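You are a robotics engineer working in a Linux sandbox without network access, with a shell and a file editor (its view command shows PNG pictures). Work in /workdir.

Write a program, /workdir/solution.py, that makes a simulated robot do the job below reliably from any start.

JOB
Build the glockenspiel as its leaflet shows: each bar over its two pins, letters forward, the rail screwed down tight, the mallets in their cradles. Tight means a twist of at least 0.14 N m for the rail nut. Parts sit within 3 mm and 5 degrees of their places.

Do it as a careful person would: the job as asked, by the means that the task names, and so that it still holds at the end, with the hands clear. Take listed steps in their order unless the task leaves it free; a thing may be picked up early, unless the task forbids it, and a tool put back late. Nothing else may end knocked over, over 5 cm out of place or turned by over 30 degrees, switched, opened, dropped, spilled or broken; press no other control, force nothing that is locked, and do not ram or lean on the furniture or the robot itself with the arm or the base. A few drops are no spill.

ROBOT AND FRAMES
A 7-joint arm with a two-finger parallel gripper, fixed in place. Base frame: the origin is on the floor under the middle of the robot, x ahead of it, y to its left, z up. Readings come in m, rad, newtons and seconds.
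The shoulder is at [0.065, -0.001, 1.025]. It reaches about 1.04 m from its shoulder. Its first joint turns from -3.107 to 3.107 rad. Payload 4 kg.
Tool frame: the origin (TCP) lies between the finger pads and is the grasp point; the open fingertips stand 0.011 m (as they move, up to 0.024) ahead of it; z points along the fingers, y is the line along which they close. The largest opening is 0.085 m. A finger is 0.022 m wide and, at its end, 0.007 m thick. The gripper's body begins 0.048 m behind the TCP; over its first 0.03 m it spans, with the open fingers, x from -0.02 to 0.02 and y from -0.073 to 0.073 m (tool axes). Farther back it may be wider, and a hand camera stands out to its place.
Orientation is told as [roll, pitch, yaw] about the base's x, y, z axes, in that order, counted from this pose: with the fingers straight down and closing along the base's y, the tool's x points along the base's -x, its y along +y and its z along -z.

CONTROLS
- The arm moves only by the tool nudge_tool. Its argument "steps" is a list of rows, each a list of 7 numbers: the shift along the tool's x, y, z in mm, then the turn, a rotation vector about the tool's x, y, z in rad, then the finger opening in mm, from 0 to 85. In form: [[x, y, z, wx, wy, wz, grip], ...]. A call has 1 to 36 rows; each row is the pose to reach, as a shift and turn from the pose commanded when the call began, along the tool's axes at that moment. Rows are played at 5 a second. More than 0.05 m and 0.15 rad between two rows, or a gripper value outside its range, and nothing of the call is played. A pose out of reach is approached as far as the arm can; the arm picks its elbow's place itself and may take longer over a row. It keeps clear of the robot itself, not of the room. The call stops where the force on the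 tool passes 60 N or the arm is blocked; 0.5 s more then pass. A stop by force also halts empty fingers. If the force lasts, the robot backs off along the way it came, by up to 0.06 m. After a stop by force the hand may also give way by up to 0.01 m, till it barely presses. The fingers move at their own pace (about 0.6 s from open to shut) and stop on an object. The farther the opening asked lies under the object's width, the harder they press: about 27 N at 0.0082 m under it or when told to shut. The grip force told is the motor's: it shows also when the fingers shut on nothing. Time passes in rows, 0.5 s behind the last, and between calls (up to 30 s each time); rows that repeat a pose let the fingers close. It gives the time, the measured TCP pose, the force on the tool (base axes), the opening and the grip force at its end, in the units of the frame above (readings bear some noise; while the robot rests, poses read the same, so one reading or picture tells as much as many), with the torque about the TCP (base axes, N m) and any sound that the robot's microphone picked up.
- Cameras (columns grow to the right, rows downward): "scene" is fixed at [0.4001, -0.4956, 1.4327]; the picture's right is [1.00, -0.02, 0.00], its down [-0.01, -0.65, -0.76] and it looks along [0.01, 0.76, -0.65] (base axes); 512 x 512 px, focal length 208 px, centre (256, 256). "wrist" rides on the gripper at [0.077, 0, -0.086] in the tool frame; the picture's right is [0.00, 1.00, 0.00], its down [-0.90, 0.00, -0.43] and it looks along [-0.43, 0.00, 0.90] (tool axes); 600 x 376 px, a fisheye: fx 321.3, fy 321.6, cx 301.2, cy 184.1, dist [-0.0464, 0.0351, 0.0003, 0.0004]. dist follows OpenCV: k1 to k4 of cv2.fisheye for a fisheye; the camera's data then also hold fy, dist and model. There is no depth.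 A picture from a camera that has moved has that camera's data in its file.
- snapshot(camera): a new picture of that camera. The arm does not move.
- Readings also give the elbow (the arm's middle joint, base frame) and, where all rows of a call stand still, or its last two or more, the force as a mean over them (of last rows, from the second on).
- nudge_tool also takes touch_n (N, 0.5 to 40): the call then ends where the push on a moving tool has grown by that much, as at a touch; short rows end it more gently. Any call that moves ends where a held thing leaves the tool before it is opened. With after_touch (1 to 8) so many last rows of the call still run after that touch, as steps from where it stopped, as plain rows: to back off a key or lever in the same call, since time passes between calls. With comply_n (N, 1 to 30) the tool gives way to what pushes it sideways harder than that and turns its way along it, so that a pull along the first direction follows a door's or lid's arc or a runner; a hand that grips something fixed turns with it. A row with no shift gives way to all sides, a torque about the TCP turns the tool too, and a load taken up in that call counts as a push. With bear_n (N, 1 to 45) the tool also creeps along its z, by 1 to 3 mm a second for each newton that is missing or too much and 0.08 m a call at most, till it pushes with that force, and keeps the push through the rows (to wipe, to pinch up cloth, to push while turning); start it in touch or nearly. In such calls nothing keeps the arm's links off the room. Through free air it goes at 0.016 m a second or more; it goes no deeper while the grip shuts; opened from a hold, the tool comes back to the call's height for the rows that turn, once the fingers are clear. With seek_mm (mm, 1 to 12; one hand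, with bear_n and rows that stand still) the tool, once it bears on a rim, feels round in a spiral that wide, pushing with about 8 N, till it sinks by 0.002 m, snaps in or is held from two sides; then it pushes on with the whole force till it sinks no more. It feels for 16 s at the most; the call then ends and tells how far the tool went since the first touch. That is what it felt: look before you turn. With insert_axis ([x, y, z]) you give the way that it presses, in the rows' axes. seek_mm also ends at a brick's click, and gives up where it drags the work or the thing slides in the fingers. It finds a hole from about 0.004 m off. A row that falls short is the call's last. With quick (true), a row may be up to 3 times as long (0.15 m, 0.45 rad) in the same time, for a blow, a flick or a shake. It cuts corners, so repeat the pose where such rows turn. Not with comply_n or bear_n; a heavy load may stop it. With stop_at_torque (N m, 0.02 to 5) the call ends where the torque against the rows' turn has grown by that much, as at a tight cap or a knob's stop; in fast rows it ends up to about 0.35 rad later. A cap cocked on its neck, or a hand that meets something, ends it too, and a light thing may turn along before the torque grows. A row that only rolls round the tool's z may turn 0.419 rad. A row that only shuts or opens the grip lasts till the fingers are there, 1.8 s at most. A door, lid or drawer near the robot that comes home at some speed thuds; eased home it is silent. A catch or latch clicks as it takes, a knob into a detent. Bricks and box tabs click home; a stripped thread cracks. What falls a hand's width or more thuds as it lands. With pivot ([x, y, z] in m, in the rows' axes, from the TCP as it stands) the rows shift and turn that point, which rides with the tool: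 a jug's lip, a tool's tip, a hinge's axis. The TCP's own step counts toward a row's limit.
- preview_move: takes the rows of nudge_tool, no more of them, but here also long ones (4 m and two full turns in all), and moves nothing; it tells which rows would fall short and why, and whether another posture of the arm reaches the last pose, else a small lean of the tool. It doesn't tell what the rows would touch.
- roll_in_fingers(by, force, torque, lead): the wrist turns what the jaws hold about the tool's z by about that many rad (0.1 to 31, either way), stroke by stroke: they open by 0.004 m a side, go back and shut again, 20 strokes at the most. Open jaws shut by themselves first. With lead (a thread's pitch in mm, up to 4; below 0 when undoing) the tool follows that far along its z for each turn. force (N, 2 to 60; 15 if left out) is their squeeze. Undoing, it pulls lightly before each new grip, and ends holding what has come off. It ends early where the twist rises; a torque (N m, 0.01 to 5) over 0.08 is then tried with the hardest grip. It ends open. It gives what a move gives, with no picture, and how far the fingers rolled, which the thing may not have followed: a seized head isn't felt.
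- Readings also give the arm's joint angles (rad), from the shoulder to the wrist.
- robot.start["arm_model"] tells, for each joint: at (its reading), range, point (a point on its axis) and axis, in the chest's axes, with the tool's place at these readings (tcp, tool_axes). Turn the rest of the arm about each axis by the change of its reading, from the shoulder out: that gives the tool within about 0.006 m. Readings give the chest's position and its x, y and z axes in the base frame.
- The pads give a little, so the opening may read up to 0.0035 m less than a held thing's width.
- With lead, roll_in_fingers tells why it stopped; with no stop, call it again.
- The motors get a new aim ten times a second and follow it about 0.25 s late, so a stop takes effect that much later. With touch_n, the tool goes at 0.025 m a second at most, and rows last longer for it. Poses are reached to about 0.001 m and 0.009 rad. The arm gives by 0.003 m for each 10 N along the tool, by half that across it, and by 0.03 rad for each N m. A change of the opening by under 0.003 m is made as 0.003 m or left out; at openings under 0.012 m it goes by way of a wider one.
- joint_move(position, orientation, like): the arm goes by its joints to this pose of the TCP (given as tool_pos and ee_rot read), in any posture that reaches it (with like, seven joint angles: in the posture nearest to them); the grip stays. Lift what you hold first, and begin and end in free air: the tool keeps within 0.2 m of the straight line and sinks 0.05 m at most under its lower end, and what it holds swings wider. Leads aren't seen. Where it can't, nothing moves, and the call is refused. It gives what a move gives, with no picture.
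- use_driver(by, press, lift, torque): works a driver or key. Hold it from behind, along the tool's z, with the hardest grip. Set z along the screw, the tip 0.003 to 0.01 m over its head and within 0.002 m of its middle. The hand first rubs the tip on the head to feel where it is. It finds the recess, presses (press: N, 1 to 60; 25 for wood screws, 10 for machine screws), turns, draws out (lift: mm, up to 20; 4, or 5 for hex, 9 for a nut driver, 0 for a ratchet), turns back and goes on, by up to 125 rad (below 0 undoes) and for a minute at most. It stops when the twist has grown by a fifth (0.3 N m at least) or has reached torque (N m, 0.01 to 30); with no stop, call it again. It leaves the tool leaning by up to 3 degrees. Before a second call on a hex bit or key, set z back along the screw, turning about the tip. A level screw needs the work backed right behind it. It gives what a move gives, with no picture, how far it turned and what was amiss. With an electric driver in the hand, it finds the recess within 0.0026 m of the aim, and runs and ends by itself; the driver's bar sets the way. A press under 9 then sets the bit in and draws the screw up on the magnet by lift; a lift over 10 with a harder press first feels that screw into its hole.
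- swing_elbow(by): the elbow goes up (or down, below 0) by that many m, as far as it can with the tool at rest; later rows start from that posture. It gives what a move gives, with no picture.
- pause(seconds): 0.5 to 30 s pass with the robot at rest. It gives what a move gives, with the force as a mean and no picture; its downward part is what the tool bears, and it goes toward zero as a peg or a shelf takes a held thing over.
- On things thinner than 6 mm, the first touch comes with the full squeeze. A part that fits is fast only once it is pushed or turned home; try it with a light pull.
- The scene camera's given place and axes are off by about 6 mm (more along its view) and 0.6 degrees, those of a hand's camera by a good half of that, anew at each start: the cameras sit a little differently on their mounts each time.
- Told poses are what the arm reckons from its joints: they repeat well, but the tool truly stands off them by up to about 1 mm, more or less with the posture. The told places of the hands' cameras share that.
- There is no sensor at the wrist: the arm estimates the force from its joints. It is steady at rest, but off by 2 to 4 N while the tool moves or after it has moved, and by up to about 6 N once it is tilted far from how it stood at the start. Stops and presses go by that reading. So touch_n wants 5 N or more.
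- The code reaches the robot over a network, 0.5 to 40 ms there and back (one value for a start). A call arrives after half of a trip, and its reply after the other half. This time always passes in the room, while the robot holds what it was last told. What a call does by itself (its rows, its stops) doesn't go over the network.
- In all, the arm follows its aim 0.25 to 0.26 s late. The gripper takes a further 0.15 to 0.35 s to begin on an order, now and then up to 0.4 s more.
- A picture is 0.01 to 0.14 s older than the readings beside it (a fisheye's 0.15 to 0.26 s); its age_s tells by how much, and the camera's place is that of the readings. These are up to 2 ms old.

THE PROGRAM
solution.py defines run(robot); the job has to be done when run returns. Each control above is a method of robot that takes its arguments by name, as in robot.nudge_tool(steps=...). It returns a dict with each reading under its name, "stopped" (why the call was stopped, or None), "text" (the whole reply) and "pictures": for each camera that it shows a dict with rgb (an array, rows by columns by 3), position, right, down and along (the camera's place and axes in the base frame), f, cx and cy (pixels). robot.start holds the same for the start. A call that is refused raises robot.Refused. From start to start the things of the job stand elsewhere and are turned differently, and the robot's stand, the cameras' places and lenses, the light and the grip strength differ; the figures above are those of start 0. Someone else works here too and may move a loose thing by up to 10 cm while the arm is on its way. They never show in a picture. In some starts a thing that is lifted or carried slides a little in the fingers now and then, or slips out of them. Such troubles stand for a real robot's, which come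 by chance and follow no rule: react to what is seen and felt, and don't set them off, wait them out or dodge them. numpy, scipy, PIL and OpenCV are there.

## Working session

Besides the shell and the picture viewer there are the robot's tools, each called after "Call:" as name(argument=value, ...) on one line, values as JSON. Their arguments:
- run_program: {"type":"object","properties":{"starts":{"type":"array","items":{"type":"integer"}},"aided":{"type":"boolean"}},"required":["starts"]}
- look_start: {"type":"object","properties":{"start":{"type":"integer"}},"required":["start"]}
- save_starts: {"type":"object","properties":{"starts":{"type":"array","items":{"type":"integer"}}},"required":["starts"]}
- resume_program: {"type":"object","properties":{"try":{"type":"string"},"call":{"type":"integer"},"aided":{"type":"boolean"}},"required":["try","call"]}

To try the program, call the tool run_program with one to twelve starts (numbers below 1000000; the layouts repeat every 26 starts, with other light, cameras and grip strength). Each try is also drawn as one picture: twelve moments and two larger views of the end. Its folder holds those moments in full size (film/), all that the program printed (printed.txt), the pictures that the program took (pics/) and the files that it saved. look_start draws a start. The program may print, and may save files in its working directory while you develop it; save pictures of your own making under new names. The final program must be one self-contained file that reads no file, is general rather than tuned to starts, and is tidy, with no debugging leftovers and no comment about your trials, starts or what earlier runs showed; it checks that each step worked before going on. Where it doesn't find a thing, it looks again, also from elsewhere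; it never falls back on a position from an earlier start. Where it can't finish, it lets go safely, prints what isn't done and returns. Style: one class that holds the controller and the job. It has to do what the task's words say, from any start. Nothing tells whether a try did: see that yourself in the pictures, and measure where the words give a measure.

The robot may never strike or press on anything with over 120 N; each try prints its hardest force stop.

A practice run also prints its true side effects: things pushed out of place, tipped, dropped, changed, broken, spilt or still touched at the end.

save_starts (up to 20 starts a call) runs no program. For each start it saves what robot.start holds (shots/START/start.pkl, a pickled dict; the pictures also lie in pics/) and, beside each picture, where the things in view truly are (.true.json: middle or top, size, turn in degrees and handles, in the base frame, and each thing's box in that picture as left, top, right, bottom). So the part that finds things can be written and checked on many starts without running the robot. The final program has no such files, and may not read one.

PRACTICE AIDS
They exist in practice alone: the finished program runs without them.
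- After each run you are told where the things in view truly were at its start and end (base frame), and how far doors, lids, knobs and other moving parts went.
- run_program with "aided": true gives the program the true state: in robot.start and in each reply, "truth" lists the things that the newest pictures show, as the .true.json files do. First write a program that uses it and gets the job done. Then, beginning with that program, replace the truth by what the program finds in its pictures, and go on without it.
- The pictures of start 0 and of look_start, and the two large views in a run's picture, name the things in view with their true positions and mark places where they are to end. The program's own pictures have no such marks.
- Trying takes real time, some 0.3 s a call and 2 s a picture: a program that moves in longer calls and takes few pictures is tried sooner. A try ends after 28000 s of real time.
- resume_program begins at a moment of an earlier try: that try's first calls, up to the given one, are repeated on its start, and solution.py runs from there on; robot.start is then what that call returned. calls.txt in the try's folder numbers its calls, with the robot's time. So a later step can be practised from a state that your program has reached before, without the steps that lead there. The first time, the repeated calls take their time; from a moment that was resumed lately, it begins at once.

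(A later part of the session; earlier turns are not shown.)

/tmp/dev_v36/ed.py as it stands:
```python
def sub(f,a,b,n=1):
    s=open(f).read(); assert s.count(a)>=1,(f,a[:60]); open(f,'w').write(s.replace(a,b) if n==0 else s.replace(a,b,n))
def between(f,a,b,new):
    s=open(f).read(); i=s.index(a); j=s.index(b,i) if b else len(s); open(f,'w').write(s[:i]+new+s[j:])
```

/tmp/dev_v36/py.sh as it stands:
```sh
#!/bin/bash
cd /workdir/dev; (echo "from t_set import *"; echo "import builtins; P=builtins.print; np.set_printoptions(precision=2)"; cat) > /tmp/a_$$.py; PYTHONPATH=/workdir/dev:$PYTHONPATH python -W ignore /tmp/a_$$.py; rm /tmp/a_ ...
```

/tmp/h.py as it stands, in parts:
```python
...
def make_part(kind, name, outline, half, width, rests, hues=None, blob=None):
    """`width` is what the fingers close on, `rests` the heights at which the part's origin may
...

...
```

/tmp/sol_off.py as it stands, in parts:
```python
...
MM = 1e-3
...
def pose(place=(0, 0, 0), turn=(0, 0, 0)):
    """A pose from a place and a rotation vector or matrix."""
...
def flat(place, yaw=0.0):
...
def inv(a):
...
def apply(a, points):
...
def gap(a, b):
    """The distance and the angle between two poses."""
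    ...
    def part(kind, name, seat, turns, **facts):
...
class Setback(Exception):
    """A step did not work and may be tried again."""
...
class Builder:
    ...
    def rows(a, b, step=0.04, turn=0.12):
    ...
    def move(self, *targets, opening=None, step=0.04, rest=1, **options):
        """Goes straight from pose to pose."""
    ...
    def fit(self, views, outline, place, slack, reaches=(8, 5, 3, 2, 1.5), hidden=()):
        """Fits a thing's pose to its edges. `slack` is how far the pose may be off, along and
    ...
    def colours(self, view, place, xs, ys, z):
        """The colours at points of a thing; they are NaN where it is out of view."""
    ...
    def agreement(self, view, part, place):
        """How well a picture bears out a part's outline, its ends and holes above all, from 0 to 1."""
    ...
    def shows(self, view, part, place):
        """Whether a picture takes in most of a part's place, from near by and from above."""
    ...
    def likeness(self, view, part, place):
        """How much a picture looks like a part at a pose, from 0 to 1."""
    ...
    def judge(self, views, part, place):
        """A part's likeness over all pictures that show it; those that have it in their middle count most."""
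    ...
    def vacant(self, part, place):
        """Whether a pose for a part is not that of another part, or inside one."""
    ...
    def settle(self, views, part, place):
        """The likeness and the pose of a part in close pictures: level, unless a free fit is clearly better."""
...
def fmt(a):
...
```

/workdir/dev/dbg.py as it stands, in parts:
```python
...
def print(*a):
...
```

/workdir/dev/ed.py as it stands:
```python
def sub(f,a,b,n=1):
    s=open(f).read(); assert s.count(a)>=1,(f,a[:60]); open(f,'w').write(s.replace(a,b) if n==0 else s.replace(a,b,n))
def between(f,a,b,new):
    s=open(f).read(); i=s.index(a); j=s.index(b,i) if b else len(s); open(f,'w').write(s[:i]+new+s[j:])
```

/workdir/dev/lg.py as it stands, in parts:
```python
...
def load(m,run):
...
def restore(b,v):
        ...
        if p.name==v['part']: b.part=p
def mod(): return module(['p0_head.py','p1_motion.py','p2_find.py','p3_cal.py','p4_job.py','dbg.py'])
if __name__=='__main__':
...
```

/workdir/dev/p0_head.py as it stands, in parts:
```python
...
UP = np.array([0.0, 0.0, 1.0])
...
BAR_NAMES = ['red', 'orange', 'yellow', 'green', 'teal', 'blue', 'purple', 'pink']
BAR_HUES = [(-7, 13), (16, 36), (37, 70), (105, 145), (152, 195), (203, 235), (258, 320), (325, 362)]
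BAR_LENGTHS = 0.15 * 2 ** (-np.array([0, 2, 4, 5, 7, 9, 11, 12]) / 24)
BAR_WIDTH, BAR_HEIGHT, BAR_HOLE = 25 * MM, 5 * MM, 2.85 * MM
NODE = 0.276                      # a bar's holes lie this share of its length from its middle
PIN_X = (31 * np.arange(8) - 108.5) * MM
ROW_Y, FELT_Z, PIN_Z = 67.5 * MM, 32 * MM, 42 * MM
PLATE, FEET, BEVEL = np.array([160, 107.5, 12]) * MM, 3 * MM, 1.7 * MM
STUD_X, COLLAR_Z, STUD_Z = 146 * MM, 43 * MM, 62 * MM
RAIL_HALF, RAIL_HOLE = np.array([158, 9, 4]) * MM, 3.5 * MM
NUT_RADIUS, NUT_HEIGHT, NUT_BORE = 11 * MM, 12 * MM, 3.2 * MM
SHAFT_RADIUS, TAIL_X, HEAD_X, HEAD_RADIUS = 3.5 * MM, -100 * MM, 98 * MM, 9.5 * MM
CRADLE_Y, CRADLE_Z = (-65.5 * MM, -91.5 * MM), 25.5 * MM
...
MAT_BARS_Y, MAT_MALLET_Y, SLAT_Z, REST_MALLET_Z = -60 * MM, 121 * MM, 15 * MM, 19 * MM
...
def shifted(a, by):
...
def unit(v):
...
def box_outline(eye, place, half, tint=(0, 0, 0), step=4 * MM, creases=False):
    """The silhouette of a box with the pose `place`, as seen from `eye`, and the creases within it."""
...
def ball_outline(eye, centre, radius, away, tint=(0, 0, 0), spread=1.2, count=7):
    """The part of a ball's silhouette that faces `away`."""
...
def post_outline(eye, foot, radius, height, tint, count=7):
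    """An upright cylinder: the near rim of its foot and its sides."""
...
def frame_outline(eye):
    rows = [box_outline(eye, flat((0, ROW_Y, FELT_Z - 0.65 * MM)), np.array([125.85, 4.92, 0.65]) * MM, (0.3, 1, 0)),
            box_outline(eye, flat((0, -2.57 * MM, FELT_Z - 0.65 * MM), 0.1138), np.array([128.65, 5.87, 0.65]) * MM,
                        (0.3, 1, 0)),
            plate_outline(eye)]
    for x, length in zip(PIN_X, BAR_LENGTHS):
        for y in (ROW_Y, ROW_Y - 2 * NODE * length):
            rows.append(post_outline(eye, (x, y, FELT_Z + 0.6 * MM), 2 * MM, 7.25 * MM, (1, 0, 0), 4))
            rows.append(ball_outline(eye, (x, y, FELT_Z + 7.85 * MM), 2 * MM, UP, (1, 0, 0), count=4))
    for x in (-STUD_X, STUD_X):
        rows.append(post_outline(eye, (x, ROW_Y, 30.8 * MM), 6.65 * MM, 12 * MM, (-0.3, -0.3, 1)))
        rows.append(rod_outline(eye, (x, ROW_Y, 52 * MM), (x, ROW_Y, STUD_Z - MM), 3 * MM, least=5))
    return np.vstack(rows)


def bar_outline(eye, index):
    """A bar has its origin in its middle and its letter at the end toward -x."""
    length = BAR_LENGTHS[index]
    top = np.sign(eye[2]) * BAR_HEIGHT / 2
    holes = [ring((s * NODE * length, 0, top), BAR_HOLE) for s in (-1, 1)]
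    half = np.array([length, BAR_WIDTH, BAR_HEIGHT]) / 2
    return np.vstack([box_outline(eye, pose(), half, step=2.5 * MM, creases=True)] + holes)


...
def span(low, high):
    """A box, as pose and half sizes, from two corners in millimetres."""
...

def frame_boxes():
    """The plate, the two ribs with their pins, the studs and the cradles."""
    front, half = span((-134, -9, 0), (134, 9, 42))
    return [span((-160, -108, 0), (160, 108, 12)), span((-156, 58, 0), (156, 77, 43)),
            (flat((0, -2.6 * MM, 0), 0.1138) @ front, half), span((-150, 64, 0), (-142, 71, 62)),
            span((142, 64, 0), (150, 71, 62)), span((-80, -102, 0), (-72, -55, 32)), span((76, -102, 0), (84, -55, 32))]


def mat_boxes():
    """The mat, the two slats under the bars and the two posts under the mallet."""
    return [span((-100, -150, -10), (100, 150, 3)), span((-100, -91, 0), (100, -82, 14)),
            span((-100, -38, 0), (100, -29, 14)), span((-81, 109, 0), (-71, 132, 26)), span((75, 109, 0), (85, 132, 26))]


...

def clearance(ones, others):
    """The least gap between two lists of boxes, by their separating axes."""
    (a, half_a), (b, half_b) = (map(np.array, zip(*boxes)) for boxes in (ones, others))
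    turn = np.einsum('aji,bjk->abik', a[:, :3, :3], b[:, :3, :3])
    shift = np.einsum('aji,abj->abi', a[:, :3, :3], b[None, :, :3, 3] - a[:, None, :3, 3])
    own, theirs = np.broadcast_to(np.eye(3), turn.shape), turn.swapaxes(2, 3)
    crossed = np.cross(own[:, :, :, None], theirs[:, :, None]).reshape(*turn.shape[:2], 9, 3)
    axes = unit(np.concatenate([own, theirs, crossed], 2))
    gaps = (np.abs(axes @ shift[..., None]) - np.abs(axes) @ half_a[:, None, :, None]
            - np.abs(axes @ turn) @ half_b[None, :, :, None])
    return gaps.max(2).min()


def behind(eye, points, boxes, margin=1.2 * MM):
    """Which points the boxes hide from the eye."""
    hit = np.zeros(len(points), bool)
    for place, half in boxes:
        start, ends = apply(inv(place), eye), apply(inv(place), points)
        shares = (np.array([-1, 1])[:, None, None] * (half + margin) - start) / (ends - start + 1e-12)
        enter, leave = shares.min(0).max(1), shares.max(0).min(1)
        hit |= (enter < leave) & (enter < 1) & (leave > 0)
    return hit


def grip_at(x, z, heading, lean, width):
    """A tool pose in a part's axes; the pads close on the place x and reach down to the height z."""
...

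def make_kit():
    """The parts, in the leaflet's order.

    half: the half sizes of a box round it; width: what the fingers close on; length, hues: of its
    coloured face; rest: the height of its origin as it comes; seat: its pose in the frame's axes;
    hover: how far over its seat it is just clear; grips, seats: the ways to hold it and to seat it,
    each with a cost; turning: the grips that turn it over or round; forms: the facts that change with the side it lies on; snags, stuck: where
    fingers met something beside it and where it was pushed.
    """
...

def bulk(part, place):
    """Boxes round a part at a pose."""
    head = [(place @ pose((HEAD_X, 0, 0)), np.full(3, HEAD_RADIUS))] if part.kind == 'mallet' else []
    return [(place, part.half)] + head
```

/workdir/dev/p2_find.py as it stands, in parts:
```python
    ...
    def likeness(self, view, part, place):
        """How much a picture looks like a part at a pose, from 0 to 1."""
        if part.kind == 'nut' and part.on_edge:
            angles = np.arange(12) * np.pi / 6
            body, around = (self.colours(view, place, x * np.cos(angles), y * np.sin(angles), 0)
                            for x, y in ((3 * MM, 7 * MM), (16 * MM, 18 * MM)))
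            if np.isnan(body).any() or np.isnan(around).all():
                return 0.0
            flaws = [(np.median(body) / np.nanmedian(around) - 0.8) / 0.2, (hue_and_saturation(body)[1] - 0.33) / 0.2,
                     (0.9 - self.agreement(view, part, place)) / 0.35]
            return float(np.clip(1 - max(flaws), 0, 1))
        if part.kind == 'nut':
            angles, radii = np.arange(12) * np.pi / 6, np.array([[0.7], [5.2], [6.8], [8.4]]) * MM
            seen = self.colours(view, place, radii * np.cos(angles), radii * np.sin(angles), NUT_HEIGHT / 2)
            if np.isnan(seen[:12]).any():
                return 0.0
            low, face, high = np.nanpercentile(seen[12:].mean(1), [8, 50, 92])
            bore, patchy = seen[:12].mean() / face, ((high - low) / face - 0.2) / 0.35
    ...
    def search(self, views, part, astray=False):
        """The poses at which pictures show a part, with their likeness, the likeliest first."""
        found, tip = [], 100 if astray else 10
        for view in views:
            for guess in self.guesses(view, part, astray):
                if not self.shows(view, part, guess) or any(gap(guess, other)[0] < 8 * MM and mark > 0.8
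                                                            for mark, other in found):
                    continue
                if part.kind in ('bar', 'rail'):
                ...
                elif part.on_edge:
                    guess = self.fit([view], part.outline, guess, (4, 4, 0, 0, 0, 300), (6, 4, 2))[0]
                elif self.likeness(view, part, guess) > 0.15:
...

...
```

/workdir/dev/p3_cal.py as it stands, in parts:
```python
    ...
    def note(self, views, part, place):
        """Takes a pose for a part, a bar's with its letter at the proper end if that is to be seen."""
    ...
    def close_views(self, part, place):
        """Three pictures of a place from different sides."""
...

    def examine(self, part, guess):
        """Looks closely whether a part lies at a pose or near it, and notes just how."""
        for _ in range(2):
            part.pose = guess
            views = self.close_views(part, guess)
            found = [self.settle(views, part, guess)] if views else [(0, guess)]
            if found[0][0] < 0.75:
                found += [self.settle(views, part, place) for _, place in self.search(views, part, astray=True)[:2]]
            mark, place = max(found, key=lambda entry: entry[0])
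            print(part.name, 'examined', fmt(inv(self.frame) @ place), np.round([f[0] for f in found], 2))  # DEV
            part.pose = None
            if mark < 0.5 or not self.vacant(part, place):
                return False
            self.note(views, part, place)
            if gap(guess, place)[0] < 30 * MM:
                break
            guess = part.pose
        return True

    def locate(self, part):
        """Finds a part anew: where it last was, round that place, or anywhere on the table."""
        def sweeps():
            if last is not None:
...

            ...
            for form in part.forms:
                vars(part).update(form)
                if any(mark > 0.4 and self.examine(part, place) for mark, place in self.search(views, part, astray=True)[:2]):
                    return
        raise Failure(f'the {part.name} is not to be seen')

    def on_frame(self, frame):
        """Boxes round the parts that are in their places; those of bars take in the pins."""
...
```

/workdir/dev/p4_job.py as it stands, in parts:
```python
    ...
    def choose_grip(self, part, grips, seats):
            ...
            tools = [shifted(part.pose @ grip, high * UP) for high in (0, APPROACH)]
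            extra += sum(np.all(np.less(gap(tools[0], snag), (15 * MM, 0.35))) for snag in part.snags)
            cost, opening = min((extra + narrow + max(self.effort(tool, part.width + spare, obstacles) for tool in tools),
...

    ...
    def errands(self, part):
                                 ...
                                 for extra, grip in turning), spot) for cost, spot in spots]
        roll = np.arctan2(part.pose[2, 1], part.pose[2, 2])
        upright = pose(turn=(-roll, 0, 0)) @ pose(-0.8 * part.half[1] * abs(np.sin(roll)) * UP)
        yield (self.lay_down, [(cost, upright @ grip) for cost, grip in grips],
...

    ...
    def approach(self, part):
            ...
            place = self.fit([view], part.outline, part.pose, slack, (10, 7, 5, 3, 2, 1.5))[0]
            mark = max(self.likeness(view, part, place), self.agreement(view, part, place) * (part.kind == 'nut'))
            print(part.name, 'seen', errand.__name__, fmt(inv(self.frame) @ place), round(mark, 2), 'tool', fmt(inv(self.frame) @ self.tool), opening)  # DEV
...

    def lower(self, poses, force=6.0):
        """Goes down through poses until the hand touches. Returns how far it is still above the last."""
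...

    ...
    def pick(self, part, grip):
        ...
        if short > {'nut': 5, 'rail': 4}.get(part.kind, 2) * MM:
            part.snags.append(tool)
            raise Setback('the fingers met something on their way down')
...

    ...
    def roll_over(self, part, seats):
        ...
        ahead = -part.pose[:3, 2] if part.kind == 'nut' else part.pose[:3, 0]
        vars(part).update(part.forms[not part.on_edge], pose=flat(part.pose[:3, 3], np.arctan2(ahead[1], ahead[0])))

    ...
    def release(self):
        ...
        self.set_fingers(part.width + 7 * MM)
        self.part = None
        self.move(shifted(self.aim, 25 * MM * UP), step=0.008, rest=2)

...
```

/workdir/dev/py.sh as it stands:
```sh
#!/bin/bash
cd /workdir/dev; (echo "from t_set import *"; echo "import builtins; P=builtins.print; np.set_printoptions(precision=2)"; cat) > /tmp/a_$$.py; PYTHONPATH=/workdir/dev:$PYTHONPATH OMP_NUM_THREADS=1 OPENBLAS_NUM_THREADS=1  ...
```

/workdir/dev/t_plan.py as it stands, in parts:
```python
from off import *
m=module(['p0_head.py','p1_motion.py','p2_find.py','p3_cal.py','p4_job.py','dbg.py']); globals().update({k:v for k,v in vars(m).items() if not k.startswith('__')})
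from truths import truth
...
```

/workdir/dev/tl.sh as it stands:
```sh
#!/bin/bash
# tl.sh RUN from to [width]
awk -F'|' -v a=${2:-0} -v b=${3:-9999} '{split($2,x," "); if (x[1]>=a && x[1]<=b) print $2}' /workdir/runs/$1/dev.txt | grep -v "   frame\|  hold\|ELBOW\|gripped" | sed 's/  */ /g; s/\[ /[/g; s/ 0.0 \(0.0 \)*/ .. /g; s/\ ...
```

View /workdir/v/a.png

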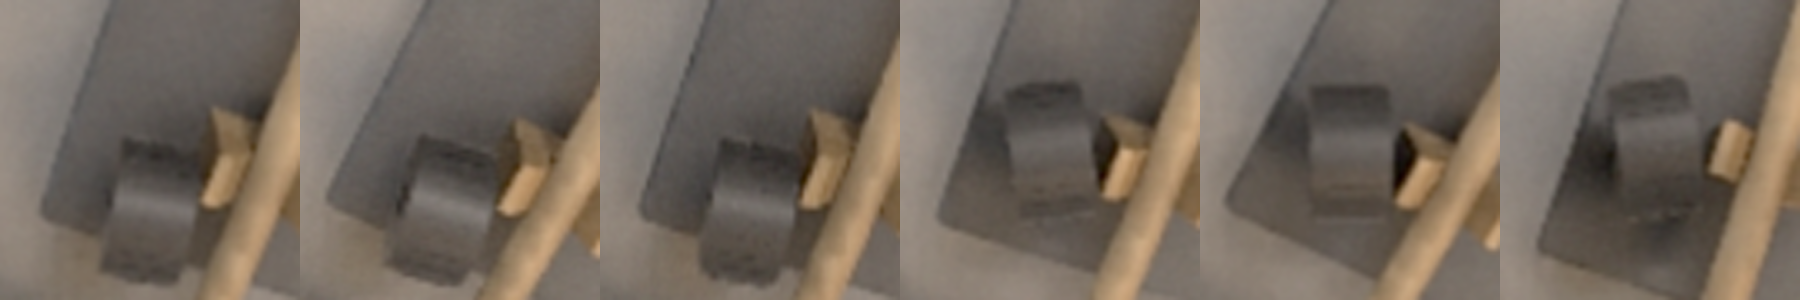

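```bash
cd /workdir/dev; cat > t_wh2.txt <<'E'
m.print=lambda *a:None
import pickle
C=[]
for r in sorted(glob.glob('/workdir/runs/04[2-9]*')+glob.glob('/workdir/runs/05*')):
    run=os.path.basename(r)
    if not os.path.exists(r+'/log.pkl'): continue
    try: b,L=load(m,run)
    except Exception: continue
    seen=[]
    for i in range(len(L)-2):
        V=L[i:i+3]
        if not all('close_views' in v['tags'] and 'examine' in v['tags'] for v in V) or (i and i-1<len(L) and seen and i-seen[-1][0]<3): continue
        T=[t for v in V for t in v['truth'] or [] if 'nut' in t['name'] and t.get('tilt',0)>60]
        if not T: continue
        c=np.array(T[-1]['centre']); restore(b,V[-1]); p=b.kit[9]; vars(p).update(p.forms[1])
        if not all(b.shows(v,p,flat(c)) for v in V) or any(np.linalg.norm(c-o)<0.003 for _,o in seen): continue
        seen.append((i,c)); C.append((run,i,c))
        pl=max((b.fit(V,p.outline,flat(c,y),(1.5,1.5,1.5,0,0,300),(5,3,2)) for y in np.arange(6)*np.pi/6),key=lambda f:f[1])[0]
        angles = np.arange(12) * np.pi / 6; o=[]
        for v in V:
            body, around = (b.colours(v, pl, x * np.cos(angles), y * np.sin(angles), 0) for x, y in ((3 * MM, 7 * MM), (16 * MM, 18 * MM)))
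            o.append((np.median(body) / np.nanmedian(around),b.agreement(v,p,pl),b.likeness(v,p,pl)))
        P(run,i,np.round(apply(inv(b.frame),c)*1e3),*np.array(o).T,round(b.judge(V,p,pl),2))
pickle.dump(C,open('/tmp/wheels.pkl','wb'))
E
./py.sh < t_wh2.txt
```

```text
046_start46 98 [-231.  141.    9.] [0.39 0.37 0.38] [0.96 0.94 0.92] [1. 1. 1.] 0.95
046_start48 128 [-165.  146.   10.] [0.46 0.41 0.51] [0.84 0.92 0.94] [0.83 1.   1.  ] 0.9
046_start63 94 [-179.   30.   10.] [0.47 0.42 0.52] [0.92 0.86 0.92] [1.   0.88 1.  ] 0.94
047_start63 0 [-179.   30.   10.] [0.47 0.42 0.51] [0.89 0.91 0.8 ] [0.98 1.   0.71] 0.96
047_start63 7 [-198.   37.   10.] [1.23 1.2  0.45] [0.44 0.52 0.81] [0.   0.   0.75] 0.26
047_start63 15 [-184.   10.   10.] [0.43 0.42 0.51] [0.91 0.91 0.94] [1. 1. 1.] 0.97
047_start63 22 [-190.  -17.   10.] [0.46 0.45 0.45] [0.96 0.84 0.68] [1.   0.83 0.37] 0.95
047_start63 42 [332. -25.  11.] [0.66 0.64 0.71] [0.38 0.42 0.34] [0. 0. 0.] 0.0
048_start63 0 [332. -25.  11.] [0.66 0.63 0.7 ] [0.38 0.36 0.44] [0. 0. 0.] 0.0
048_start63 14 [-288.  -23.   15.] [0.6  0.6  0.61] [0.94 0.92 0.94] [1. 1. 1.] 0.97
049_start46 95 [229. -42.  15.] [0.35 0.54 0.57] [0.76 0.89 0.97] [0.61 0.97 1.  ] 0.79
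049_start46 106 [312.  34.  11.] [0.7  0.67 0.72] [0.46 0.34 0.26] [0. 0. 0.] 0.0
049_start46 121 [-324.  -62.   15.] [0.71 0.63 0.69] [0.84 0.97 0.73] [0.83 1.   0.51] 0.85
050_start39 118 [194.  70.  14.] [0.69 0.78 0.63] [0.92 0.84 0.75] [1.   0.83 0.57] 0.77
050_start39 147 [202.  74.  14.] [0.81 0.81 0.64] [0.64 0.7  0.66] [0.26 0.43 0.31] 0.43
050_start45 117 [-141.   30.   18.] [0.82 0.66 0.82] [0.46 0.42 0.32] [0. 0. 0.] 0.01
050_start45 135 [-328.  -14.   15.] [0.65 0.71 0.6 ] [0.91 0.56 0.88] [1.   0.03 0.94] 0.73
050_start45 140 [302. -44.  15.] [0.49 0.52 0.54] [0.9  0.89 0.88] [1.   0.97 0.93] 0.95
050_start45 162 [283. 157.   6.] [0.42 0.41 0.49] [0.5  0.6  0.44] [0.   0.14 0.  ] 0.03
050_start45 189 [-289.  -27.   15.] [0.69 0.74 0.65] [0.78 0.52 0.94] [0.66 0.   1.  ] 0.58
```

```bash
cd /workdir/dev; cat > t_wh3.txt <<'E'
import pickle,time
m.print=lambda *a:None
out=[]; t=time.time()
for run,i,c in pickle.load(open('/tmp/wheels.pkl','rb')):
    b,L=load(m,run); V=L[i:i+3]; restore(b,V[-1]); p=b.kit[9]; vars(p).update(p.forms[1])
    p=b.kit[10] if b.kit[9].done or (b.kit[10].pose is not None and gap(b.kit[10].pose,flat(c))[0]<0.02) else p; vars(p).update(p.forms[1])
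    f=[b.settle(V,p,pl) for _,pl in b.search(V,p,astray=True)[:2]]
    mk,pl=max(f,key=lambda e:e[0],default=(0,flat(c)))
    out.append(f"{mk:.2f}/{np.linalg.norm(pl[:3,3]-c)*1e3:.0f}")
P(*out,round(time.time()-t))
E
./py.sh < t_wh3.txt; python - <<'E'
from ed import *
sub('p2_find.py',"(0.9 - self.agreement(view, part, place)) / 0.35]","(0.87 - self.agreement(view, part, place)) / 0.45]")
sub('p2_find.py',"(4, 4, 0, 0, 0, 300), (6, 4, 2))","(5, 5, 0, 0, 0, 300), (12, 8, 5, 3, 2))")
E
./py.sh < t_wh3.txt
```

```text
0.95/2 0.90/1 0.94/1 0.96/1 0.29/1 0.97/1 0.97/1 0.00/108 0.00/0 0.97/1 0.79/2 0.00/0 0.85/2 0.18/42 0.00/0 0.00/0 0.00/0 0.00/0 0.00/0 0.00/0 34
0.95/2 0.92/1 0.96/1 0.96/1 0.65/107 0.97/1 0.97/1 0.00/98 0.42/152 0.97/1 0.45/3 0.00/0 0.93/2 0.61/11 0.40/19 0.00/0 0.79/2 0.97/2 0.13/6 0.71/1 54
```

```bash
cd /workdir/dev; python - <<'E'
from ed import *
sub('p2_find.py',"""                    guess = self.fit([view], part.outline, guess, (5, 5, 0, 0, 0, 300), (12, 8, 5, 3, 2))[0]
""","""                    guess = max((self.fit([view], part.outline, guess, (5, 5, 0, 0, 0, 300), reaches)
                                 for reaches in ((12, 8, 5, 3, 2), (6, 4, 2))), key=lambda fit: fit[1])[0]
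""")
sub('t_wh3.txt',"""    out.append(""","""    if mk>0.5 and np.linalg.norm(pl[:3,3]-c)>0.005: P(run,i,fmt(inv(b.frame)@pl),np.round(apply(inv(b.frame),c)*1e3),[np.round(apply(inv(b.frame),q.pose[:3,3])*1e3) for q in b.kit[9:] if q.pose is not None])
    out.append(""")
E
./py.sh < t_wh3.txt
```

```text
047_start63 7 [-167.48  -65.39   16.54] [  0.57   7.23 179.09] [-198.   37.   10.] [array([-197.,   38.,   11.]), array([258., 155.,   6.]), array([313.,  79.,  19.]), array([-312.,   64.,   19.])]
050_start39 118 [188.51  78.81  11.  ] [  0.     0.   102.47] [194.  70.  14.] [array([-146.,   68.,   57.]), array([146.,  68.,  83.]), array([282.,  74.,  19.]), array([-309.,   61.,   19.])]
0.95/2 0.92/1 0.96/1 0.96/1 0.65/107 0.97/1 0.97/1 0.12/98 0.44/173 0.97/1 0.86/2 0.00/0 0.93/2 0.61/11 0.40/19 0.00/0 0.79/2 0.97/2 0.13/6 0.71/1 74
```

```bash
cd /workdir/dev; python - <<'E'
from ed import *
between('p0_head.py','def frame_boxes','def mat_boxes','''def frame_boxes():
    """The plate, the two ribs, the pins, the studs with their collars, and the cradles."""
    front, half = span((-134, -9, 0), (134, 9, 32))
    boxes = [span((-160, -108, 0), (160, 108, 12)), span((-156, 58, 0), (156, 77, 32)),
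             (flat((0, -2.6 * MM, 0), 0.1138) @ front, half)]
    boxes += [span((x - 2.5, y - 2.5, 30), (x + 2.5, y + 2.5, 42)) for x, y in PINS / MM]
    for x in (-146, 146):
        boxes += [span((x - 7, 60, 30), (x + 7, 75, 43)), span((x - 4, 64, 40), (x + 4, 71, 62))]
    return boxes + [span((x - 4, -102, 0), (x + 4, -55, 32)) for x in (-76, 80)]


''')
sub('p0_head.py',"""PIN_X = (31 * np.arange(8) - 108.5) * MM
ROW_Y, FELT_Z, PIN_Z = 67.5 * MM, 32 * MM, 42 * MM
""","""PIN_X, ROW_Y, FELT_Z = (31 * np.arange(8) - 108.5) * MM, 67.5 * MM, 32 * MM
PINS = np.array([(x, y) for x, length in zip(PIN_X, BAR_LENGTHS) for y in (ROW_Y, ROW_Y - 2 * NODE * length)])
""")
between('p0_head.py',"    for x, length in zip(PIN_X, BAR_LENGTHS):\n        for y in","    for x in (-STUD_X, STUD_X):\n        rows.append(post","""    for x, y in PINS:
        rows.append(post_outline(eye, (x, y, FELT_Z + 0.6 * MM), 2 * MM, 7.25 * MM, (1, 0, 0), 4))
        rows.append(ball_outline(eye, (x, y, FELT_Z + 7.85 * MM), 2 * MM, UP, (1, 0, 0), count=4))
""")
between('p0_head.py','def clearance','def behind','''def clearance(ones, others):
    """The least gap between two lists of boxes, by their separating axes; pairs that are far apart are left out."""
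    (a, half_a), (b, half_b) = (map(np.array, zip(*boxes)) for boxes in (ones, others))
    apart = (np.linalg.norm(b[None, :, :3, 3] - a[:, None, :3, 3], axis=2)
             - np.linalg.norm(half_a, axis=1)[:, None] - np.linalg.norm(half_b, axis=1))
    i, j = np.nonzero(apart <= max(apart.min(), 20 * MM))
    back = a[i, :3, :3].swapaxes(1, 2)
    turn, shift = back @ b[j, :3, :3], back @ (b[j] - a[i])[:, :3, 3:]
    own, theirs = np.broadcast_to(np.eye(3), turn.shape), turn.swapaxes(1, 2)
    axes = unit(np.concatenate([own, theirs, np.cross(own[:, :, None], theirs[:, None]).reshape(-1, 9, 3)], 1))
    gaps = np.abs(axes @ shift) - np.abs(axes) @ half_a[i, :, None] - np.abs(axes @ turn) @ half_b[j, :, None]
    return gaps.max(1).min()


''')
between('p0_head.py','def make_kit','def bulk','''def make_part(kind, name, seat, turns, forms, **facts):
    """A part of the kit.

    seat: its pose in the frame's axes; seats: the same with the turns that may be added, each with a
    cost; hover: how far over its seat it is just clear; rest: the height of its origin as it comes;
    length, hues: of its coloured face; turning: the grips that turn it over or round; tried, stuck:
    where it has been gripped and pushed.
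    Its forms, lying flat and standing on its edge, differ in these facts. half: the half sizes of a
    box round it; width: what the fingers close on; grips: the ways to hold it, each with a cost.
    """
    return SimpleNamespace(kind=kind, name=name, seat=seat, seats=[(cost, seat @ turn) for cost, turn in turns],
                           forms=forms, pose=None, done=False, face_down=False, tried=[], stuck=[], **forms[0], **facts)


def slab_forms(outline, half, spots, depth):
    """The forms of a bar or the rail, which is gripped at these spots, each with its cost, down to that depth."""
    def form(on_edge, outline, half, depth):
        grips = [(cost + 400 * high + (lean < 0), grip_at(x * np.cos(heading), high - depth, heading, lean, 2 * half[1]))
                 for (cost, x), high, heading, lean in product(spots, (0, 1.5 * MM), (0, np.pi), np.arange(-4, 5) * 0.15)]
        return dict(on_edge=on_edge, outline=outline, half=half, width=2 * half[1], grips=grips)

    return [form(False, outline, half, depth), form(True, partial(turned_outline, outline, [0, 2, 1]), half[[0, 2, 1]], 0)]


def make_bar(index):
    length = BAR_LENGTHS[index]
    spots = [(20 * abs(x), x) for x in np.linspace(-1, 1, 9) * (length / 2 - 8 * MM)]
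    forms = slab_forms(partial(bar_outline, index), np.array([length, BAR_WIDTH, BAR_HEIGHT]) / 2, spots, BAR_HEIGHT / 2)
    turning = [(0, grip_at((12 * MM - length / 2) * np.cos(heading), -BAR_HEIGHT / 2, heading, lean, BAR_WIDTH))
               for heading, lean in product((0, np.pi), (0.6, 0.7, 0.8, 0.9))]
    seat = flat((PIN_X[index], ROW_Y - NODE * length, FELT_Z + BAR_HEIGHT / 2), np.pi / 2)
    return make_part('bar', f'{BAR_NAMES[index]} bar', seat, [(0, pose())], forms, turning=turning, length=length,
                     hues=BAR_HUES[index], rest=SLAT_Z + BAR_HEIGHT / 2, hover=13 * MM)


def make_rail():
    spots = [(25 * abs(x - 0.078), x) for x in (0.078, 0.092, 0.063, 0.048, 0.033)]
    turns = [(12 * abs(roll), pose(turn=(roll, 0, 0)) @ flat((0, 0, 0), yaw))
             for roll, yaw in product(np.linspace(-0.16, 0.16, 17), (0, np.pi))]
    return make_part('rail', 'rail', flat((0, ROW_Y, COLLAR_Z + RAIL_HALF[2])), turns,
                     slab_forms(rail_outline, RAIL_HALF, spots, 2.5 * MM), length=2 * RAIL_HALF[0], hues=(8, 34),
                     rest=RAIL_HALF[2], hover=24 * MM)


def make_nut(which, x):
    width, half, circle = 2 * NUT_RADIUS, np.array([NUT_RADIUS, NUT_RADIUS, NUT_HEIGHT / 2]), np.arange(96) * np.pi / 48
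    lying = dict(on_edge=False, outline=nut_outline, half=half,
                 grips=[(100 * high, grip_at(0, high - 4 * MM, heading, lean, width))
                        for high, heading, lean in product((0, 3.5 * MM), circle, np.linspace(0, 1.1, 9) ** 0.7)])
    standing = dict(on_edge=True, outline=partial(turned_outline, nut_outline, [2, 0, 1]), half=half[[2, 0, 1]],
                    grips=[(100 * abs(aside), grip_at(aside, -6 * MM, heading, lean, width))
                           for aside, heading, lean in product((0, -7 * MM, 7 * MM), (0, np.pi), np.arange(-3, 7) * 0.15)])
    return make_part('nut', f'{which} nut', flat((x, ROW_Y, COLLAR_Z + 2 * RAIL_HALF[2] + NUT_HEIGHT / 2)),
                     [(0, flat((0, 0, 0), yaw)) for yaw in circle[::4]], [lying, standing],
                     turning=[(0, grip_at(0, -4 * MM, 0, lean, width)) for lean in (0.9, 1.0, 1.1)],
                     width=width, length=width, rest=NUT_HEIGHT / 2, hover=15 * MM)


def make_mallet(which, y):
    """Only grips near the head, with the camera on that side, show the head in the fingers."""
    width, leans = 2 * SHAFT_RADIUS, (-0.25, 0, 0.25, 0.5)
    grips = [(15 * abs(x - 0.04) + 200 * high + (lean < 0), pose(turn=(roll, 0, 0)) @ grip_at(x, high - 6 * MM, 0, lean, width))
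             for x, high, roll, lean in product((0.04, 0.025, 0.055), (0, 3 * MM), np.linspace(-0.75, 0.75, 11), leans)]
    turning = [(15 * abs(x - 0.04), grip_at(x, -5 * MM, heading, lean, width))
               for x, heading, lean in product((0.06, 0.04, 0.02, 0.005), (0, np.pi), leans)]
    lying = dict(on_edge=False, outline=mallet_outline, half=np.array([HEAD_X + HEAD_RADIUS, SHAFT_RADIUS, SHAFT_RADIUS]))
    return make_part('mallet', f'{which} mallet', flat((0, y, CRADLE_Z)),
                     [(0, pose(turn=(roll, 0, 0))) for roll in np.linspace(-0.9, 0.9, 13)], [lying], grips=grips,
                     turning=turning, width=width, length=192 * MM, hues=(12, 55), rest=REST_MALLET_Z, hover=15 * MM)


def make_kit():
    """The parts, in the leaflet's order."""
    return [*map(make_bar, range(8)), make_rail(), make_nut('left', -STUD_X), make_nut('right', STUD_X),
            make_mallet('rear', CRADLE_Y[0]), make_mallet('front', CRADLE_Y[1])]


''')
sub('p0_head.py',"def bar_outline(eye, index):","def bar_outline(index, eye):")
sub('p0_head.py',"return np.vstack([box_outline(eye, pose(), half, step=2.5 * MM, creases=True)] + holes)","return np.vstack([box_outline(eye, pose(), half, step=2.5 * MM, creases=True)] + holes * bool(abs(unit(eye)[2]) > 0.4))")
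between('p3_cal.py',"    def examine","    def locate",'''    def examine(self, part, guess):
        """Looks closely whether a part lies at a pose or near it, and notes just how."""
        for _ in range(2):
            part.pose = guess
            views = self.close_views(part, guess)
            found = [(*(self.settle(views, part, guess) if views else (0, guess)), part.forms[part.on_edge])]
            for form in part.forms:
                if max(mark for mark, _, _ in found) < 0.75:
                    vars(part).update(form)
                    found += [(*self.settle(views, part, place), form) for _, place in self.search(views, part, astray=True)[:2]]
            mark, place, form = max(found, key=lambda entry: entry[0])
            vars(part).update(form, pose=None)
            print(part.name, 'examined', fmt(inv(self.frame) @ place), np.round([f[0] for f in found], 2), 'EDGE' * part.on_edge)  # DEV
            if mark < 0.5 or not self.vacant(part, place):
                return False
            self.note(views, part, place)
            if gap(guess, place)[0] < 30 * MM:
                break
            guess = part.pose
        return True

''')
sub('p3_cal.py',"""                vars(part).update(form)
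                if any(mark > 0.4 and self.examine(part, place) for mark, place in self.search(views, part, astray=True)[:2]):
                    return
""","""                vars(part).update(form)
                for mark, place in self.search(views, part, astray=True)[:2]:
                    vars(part).update(form)
                    if mark > 0.4 and self.examine(part, place):
                        return
""")
sub('p4_job.py',"extra += sum(np.all(np.less(gap(tools[0], snag), (15 * MM, 0.35))) for snag in part.snags)","extra += 0.3 * sum(np.all(np.less(gap(tools[0], tried), (12 * MM, 0.35))) for tried in part.tried) ** 2")
sub('p4_job.py',"part.snags.append(tool)","part.tried.append(tool)")
between('p4_job.py',"            mark = max(self.likeness(view, part, place), self.agreement","    def lower","""            mark = max(self.likeness(view, part, place), self.agreement(view, part, place))
            print(part.name, 'seen', errand.__name__, fmt(inv(self.frame) @ place), round(mark, 2), 'tool', fmt(inv(self.frame) @ self.tool), opening)  # DEV
            distance, angle = gap(part.pose, place)
            if mark < 0.58 or distance < 7 * MM and angle < 0.15:
                break
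            part.pose = place
        part.tried.append(part.pose @ grip)
        if mark < 0.58 or distance > 7 * MM:
            raise Setback('it is not where it was')
        part.pose = place
        return errand, seats, grip

""")
sub('p4_job.py',"""        roll = np.arctan2(part.pose[2, 1], part.pose[2, 2])
        upright""","""        yield self.lay_down, grips, spots
        roll = np.arctan2(part.pose[2, 1], part.pose[2, 2])
        upright""")
sub('p4_job.py',"vars(part).update(part.forms[not part.on_edge], pose=flat(part.pose[:3, 3], np.arctan2(ahead[1], ahead[0])))","""vars(part).update(part.forms[not part.on_edge], face_down=False)
        part.pose = flat(part.pose[:3, 3], np.arctan2(ahead[1], ahead[0]))""")
sub('p4_job.py',"""        self.part = None
        self.move(shifted(self.aim, 25 * MM * UP), step=0.008, rest=2)""","""        self.part, across = None, self.aim[:3, 1]
        self.move(shifted(self.aim, 25 * MM * unit(UP - across * across[2])), step=0.008, rest=2)""")
E
./mk.sh p4_job.py dbg.py drop.py; grep -n "PIN_Z" p?_*.py; ./tl.sh 050_start50 205 228 200; cat t_plan.py | head -40
```

```text
205 right nut seen put [234 -213 6. ] [0. 0. 46] 1.0 tool [233 -214 60] [-179 -14 76] 0.035
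205 The right nut: TEST DROP.
208 right nut examined [155 13 18 ] [0 0 46] [0. 0.96 0.96]
211 right nut examined [155 13 18 ] [0. 0 46] [0.93]
212 right nut seen put [155 13 18 ] [0. 0 46] 1.0 tool [153 12 72] [-179 -23 24] 0.035
214 sink -1.2 [0.38 -0.41 5.8 ] [0.2 0.18 -0.28] 
217 sits right nut 3 [0.39 -0.04 6.4 ] [-1.39 -0.36 0. ] 0.79
217 The right nut: the stroke ended early: stopped in row 4: the held thing left the tool; the commanded pose is now the measured one.
221 sits right nut 3 [0.29 0.32 -1.18] [1.18 -2.99 -0.04] 0.76
221 LAG [0.0076 0.0116] [0.76 1.15 0.31 0.8 0.09 0.91 -0.94]
221 SHORT [0.0089 0.0173] [0.76 1.15 0.31 0.8 0.09 0.91 -0.95] 0.681 []
221 The right nut: the stroke ended early: fell short.
225 sits right nut 3 [0.26 0.13 0.19] [0.18 -0.95 0 ] 0.88
225 screw 1.6 1.0 0.0S -1.6S -1.2S -1.2S
228 sits right nut 3 [0.27 -0.2 -0.65] [-1.28 -0.52 0. ] 0.82
from off import *
m=module(['p0_head.py','p1_motion.py','p2_find.py','p3_cal.py','p4_job.py','dbg.py']); globals().update({k:v for k,v in vars(m).items() if not k.startswith('__')})
from truths import truth
extra={s%26:T for s,b,V,T in sets(m)}
for s in map(int,sys.argv[1:]):
    r=Dummy(); r.start=pickle.load(open(f'/workdir/shots/{s}/start.pkl','rb')); b=Builder(r); T=extra.get(s,truth(s))
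    tp=lambda t:flat(t['centre'],np.radians(t['yaw']))
    t=[t for t in T if t['name']=='glockenspiel frame'][0]; b.frame=flat((*t['centre'][:2],0.725),np.radians(t['yaw']))
    for t in T:
        if 'leaflet' in t['name']: b.leaflet=flat((*t['centre'][:2],0.725),np.radians(t['yaw']))@pose((0,-0.095,0))
    def play(poses,opening=None,**k):
        b.aim=poses[-1]; b.opening=opening or b.opening; b.reading=dict(b.reading,tool_pos=b.aim[:3,3],ee_rot=Rotation.from_matrix(b.aim[:3,:3]@np.diag([-1.,1,-1])).as_euler('xyz'))
    b.play=play; b.look=lambda:1; t0=time.time(); b.aim=hand(apply(b.frame,(0,-0.1,0.2)),0.7,0.3)
    for p in b.kit:
        name={'bar':'tone bar','rail':'keeper rail','nut':'rail nut','mallet':'mallet'}[p.kind]
        tt=[t for t in T if t['name']==name and (p.kind!='bar' or abs(t['size'][1]-p.length)<0.001)]
        tt=tt[int(p.name[:5] in('right','front')):]
        if tt: p.pose=tp(tt[0])@flat((0,0,0.0005*(p.kind=='bar')),np.pi/2*(p.kind=='bar'))
    b.mats=b.find_mats(); b.survey=lambda *a:[]; b.take_stock(); out=[]
    for p in b.kit:
        if p.pose is None: p.done=True; p.pose=b.frame@p.seat; continue
        try:
            if p.kind=='nut' and len(b.close_views(p,p.pose))<3: out.append('FEWVIEWS')
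            w=b.choose_grip(p,p.grips,p.seats)
            if w is None: raise Setback('no room')
            g,o=w; G=p.pose@g; b.travel(shifted(G,APPROACH*UP),o); b.part,b.held=p,inv(g); b.aim=shifted(G,0.02*UP)
            c,seat=b.choose_seat(p,b.held,p.seats,b.obstacles()); H=shifted(b.frame@seat,(p.hover+0.01)*UP)@g; b.travel(H); b.part=None; b.aim=shifted(H,0.01*UP)
            if p.kind=='nut' and (tilt_of(G)>0.5 or o<0.03): out.append(f"{p.kind[0]}{tilt_of(G):.2f}/{b.stretch(G)*1e3:.0f}/{o*1e3:.0f}"+(f"/roll{tilt_of(seat):.2f}/{b.stretch(H):.3f}" if p.kind=='rail' and tilt_of(seat)>0 else '')+(f"/L{clearance(placed(G,hand_boxes(o)),b.obstacles()[-1:])*1e3:.0f}/s{b.choose_stroke(p)[1]}" if p.kind=='nut' else ''))
        except (Setback,Failure) as e: out.append(f'{p.name}:{e}'.upper()); b.part=None
        p.done=True
    print(s,' '.join(out),round(time.time()-t0))
```

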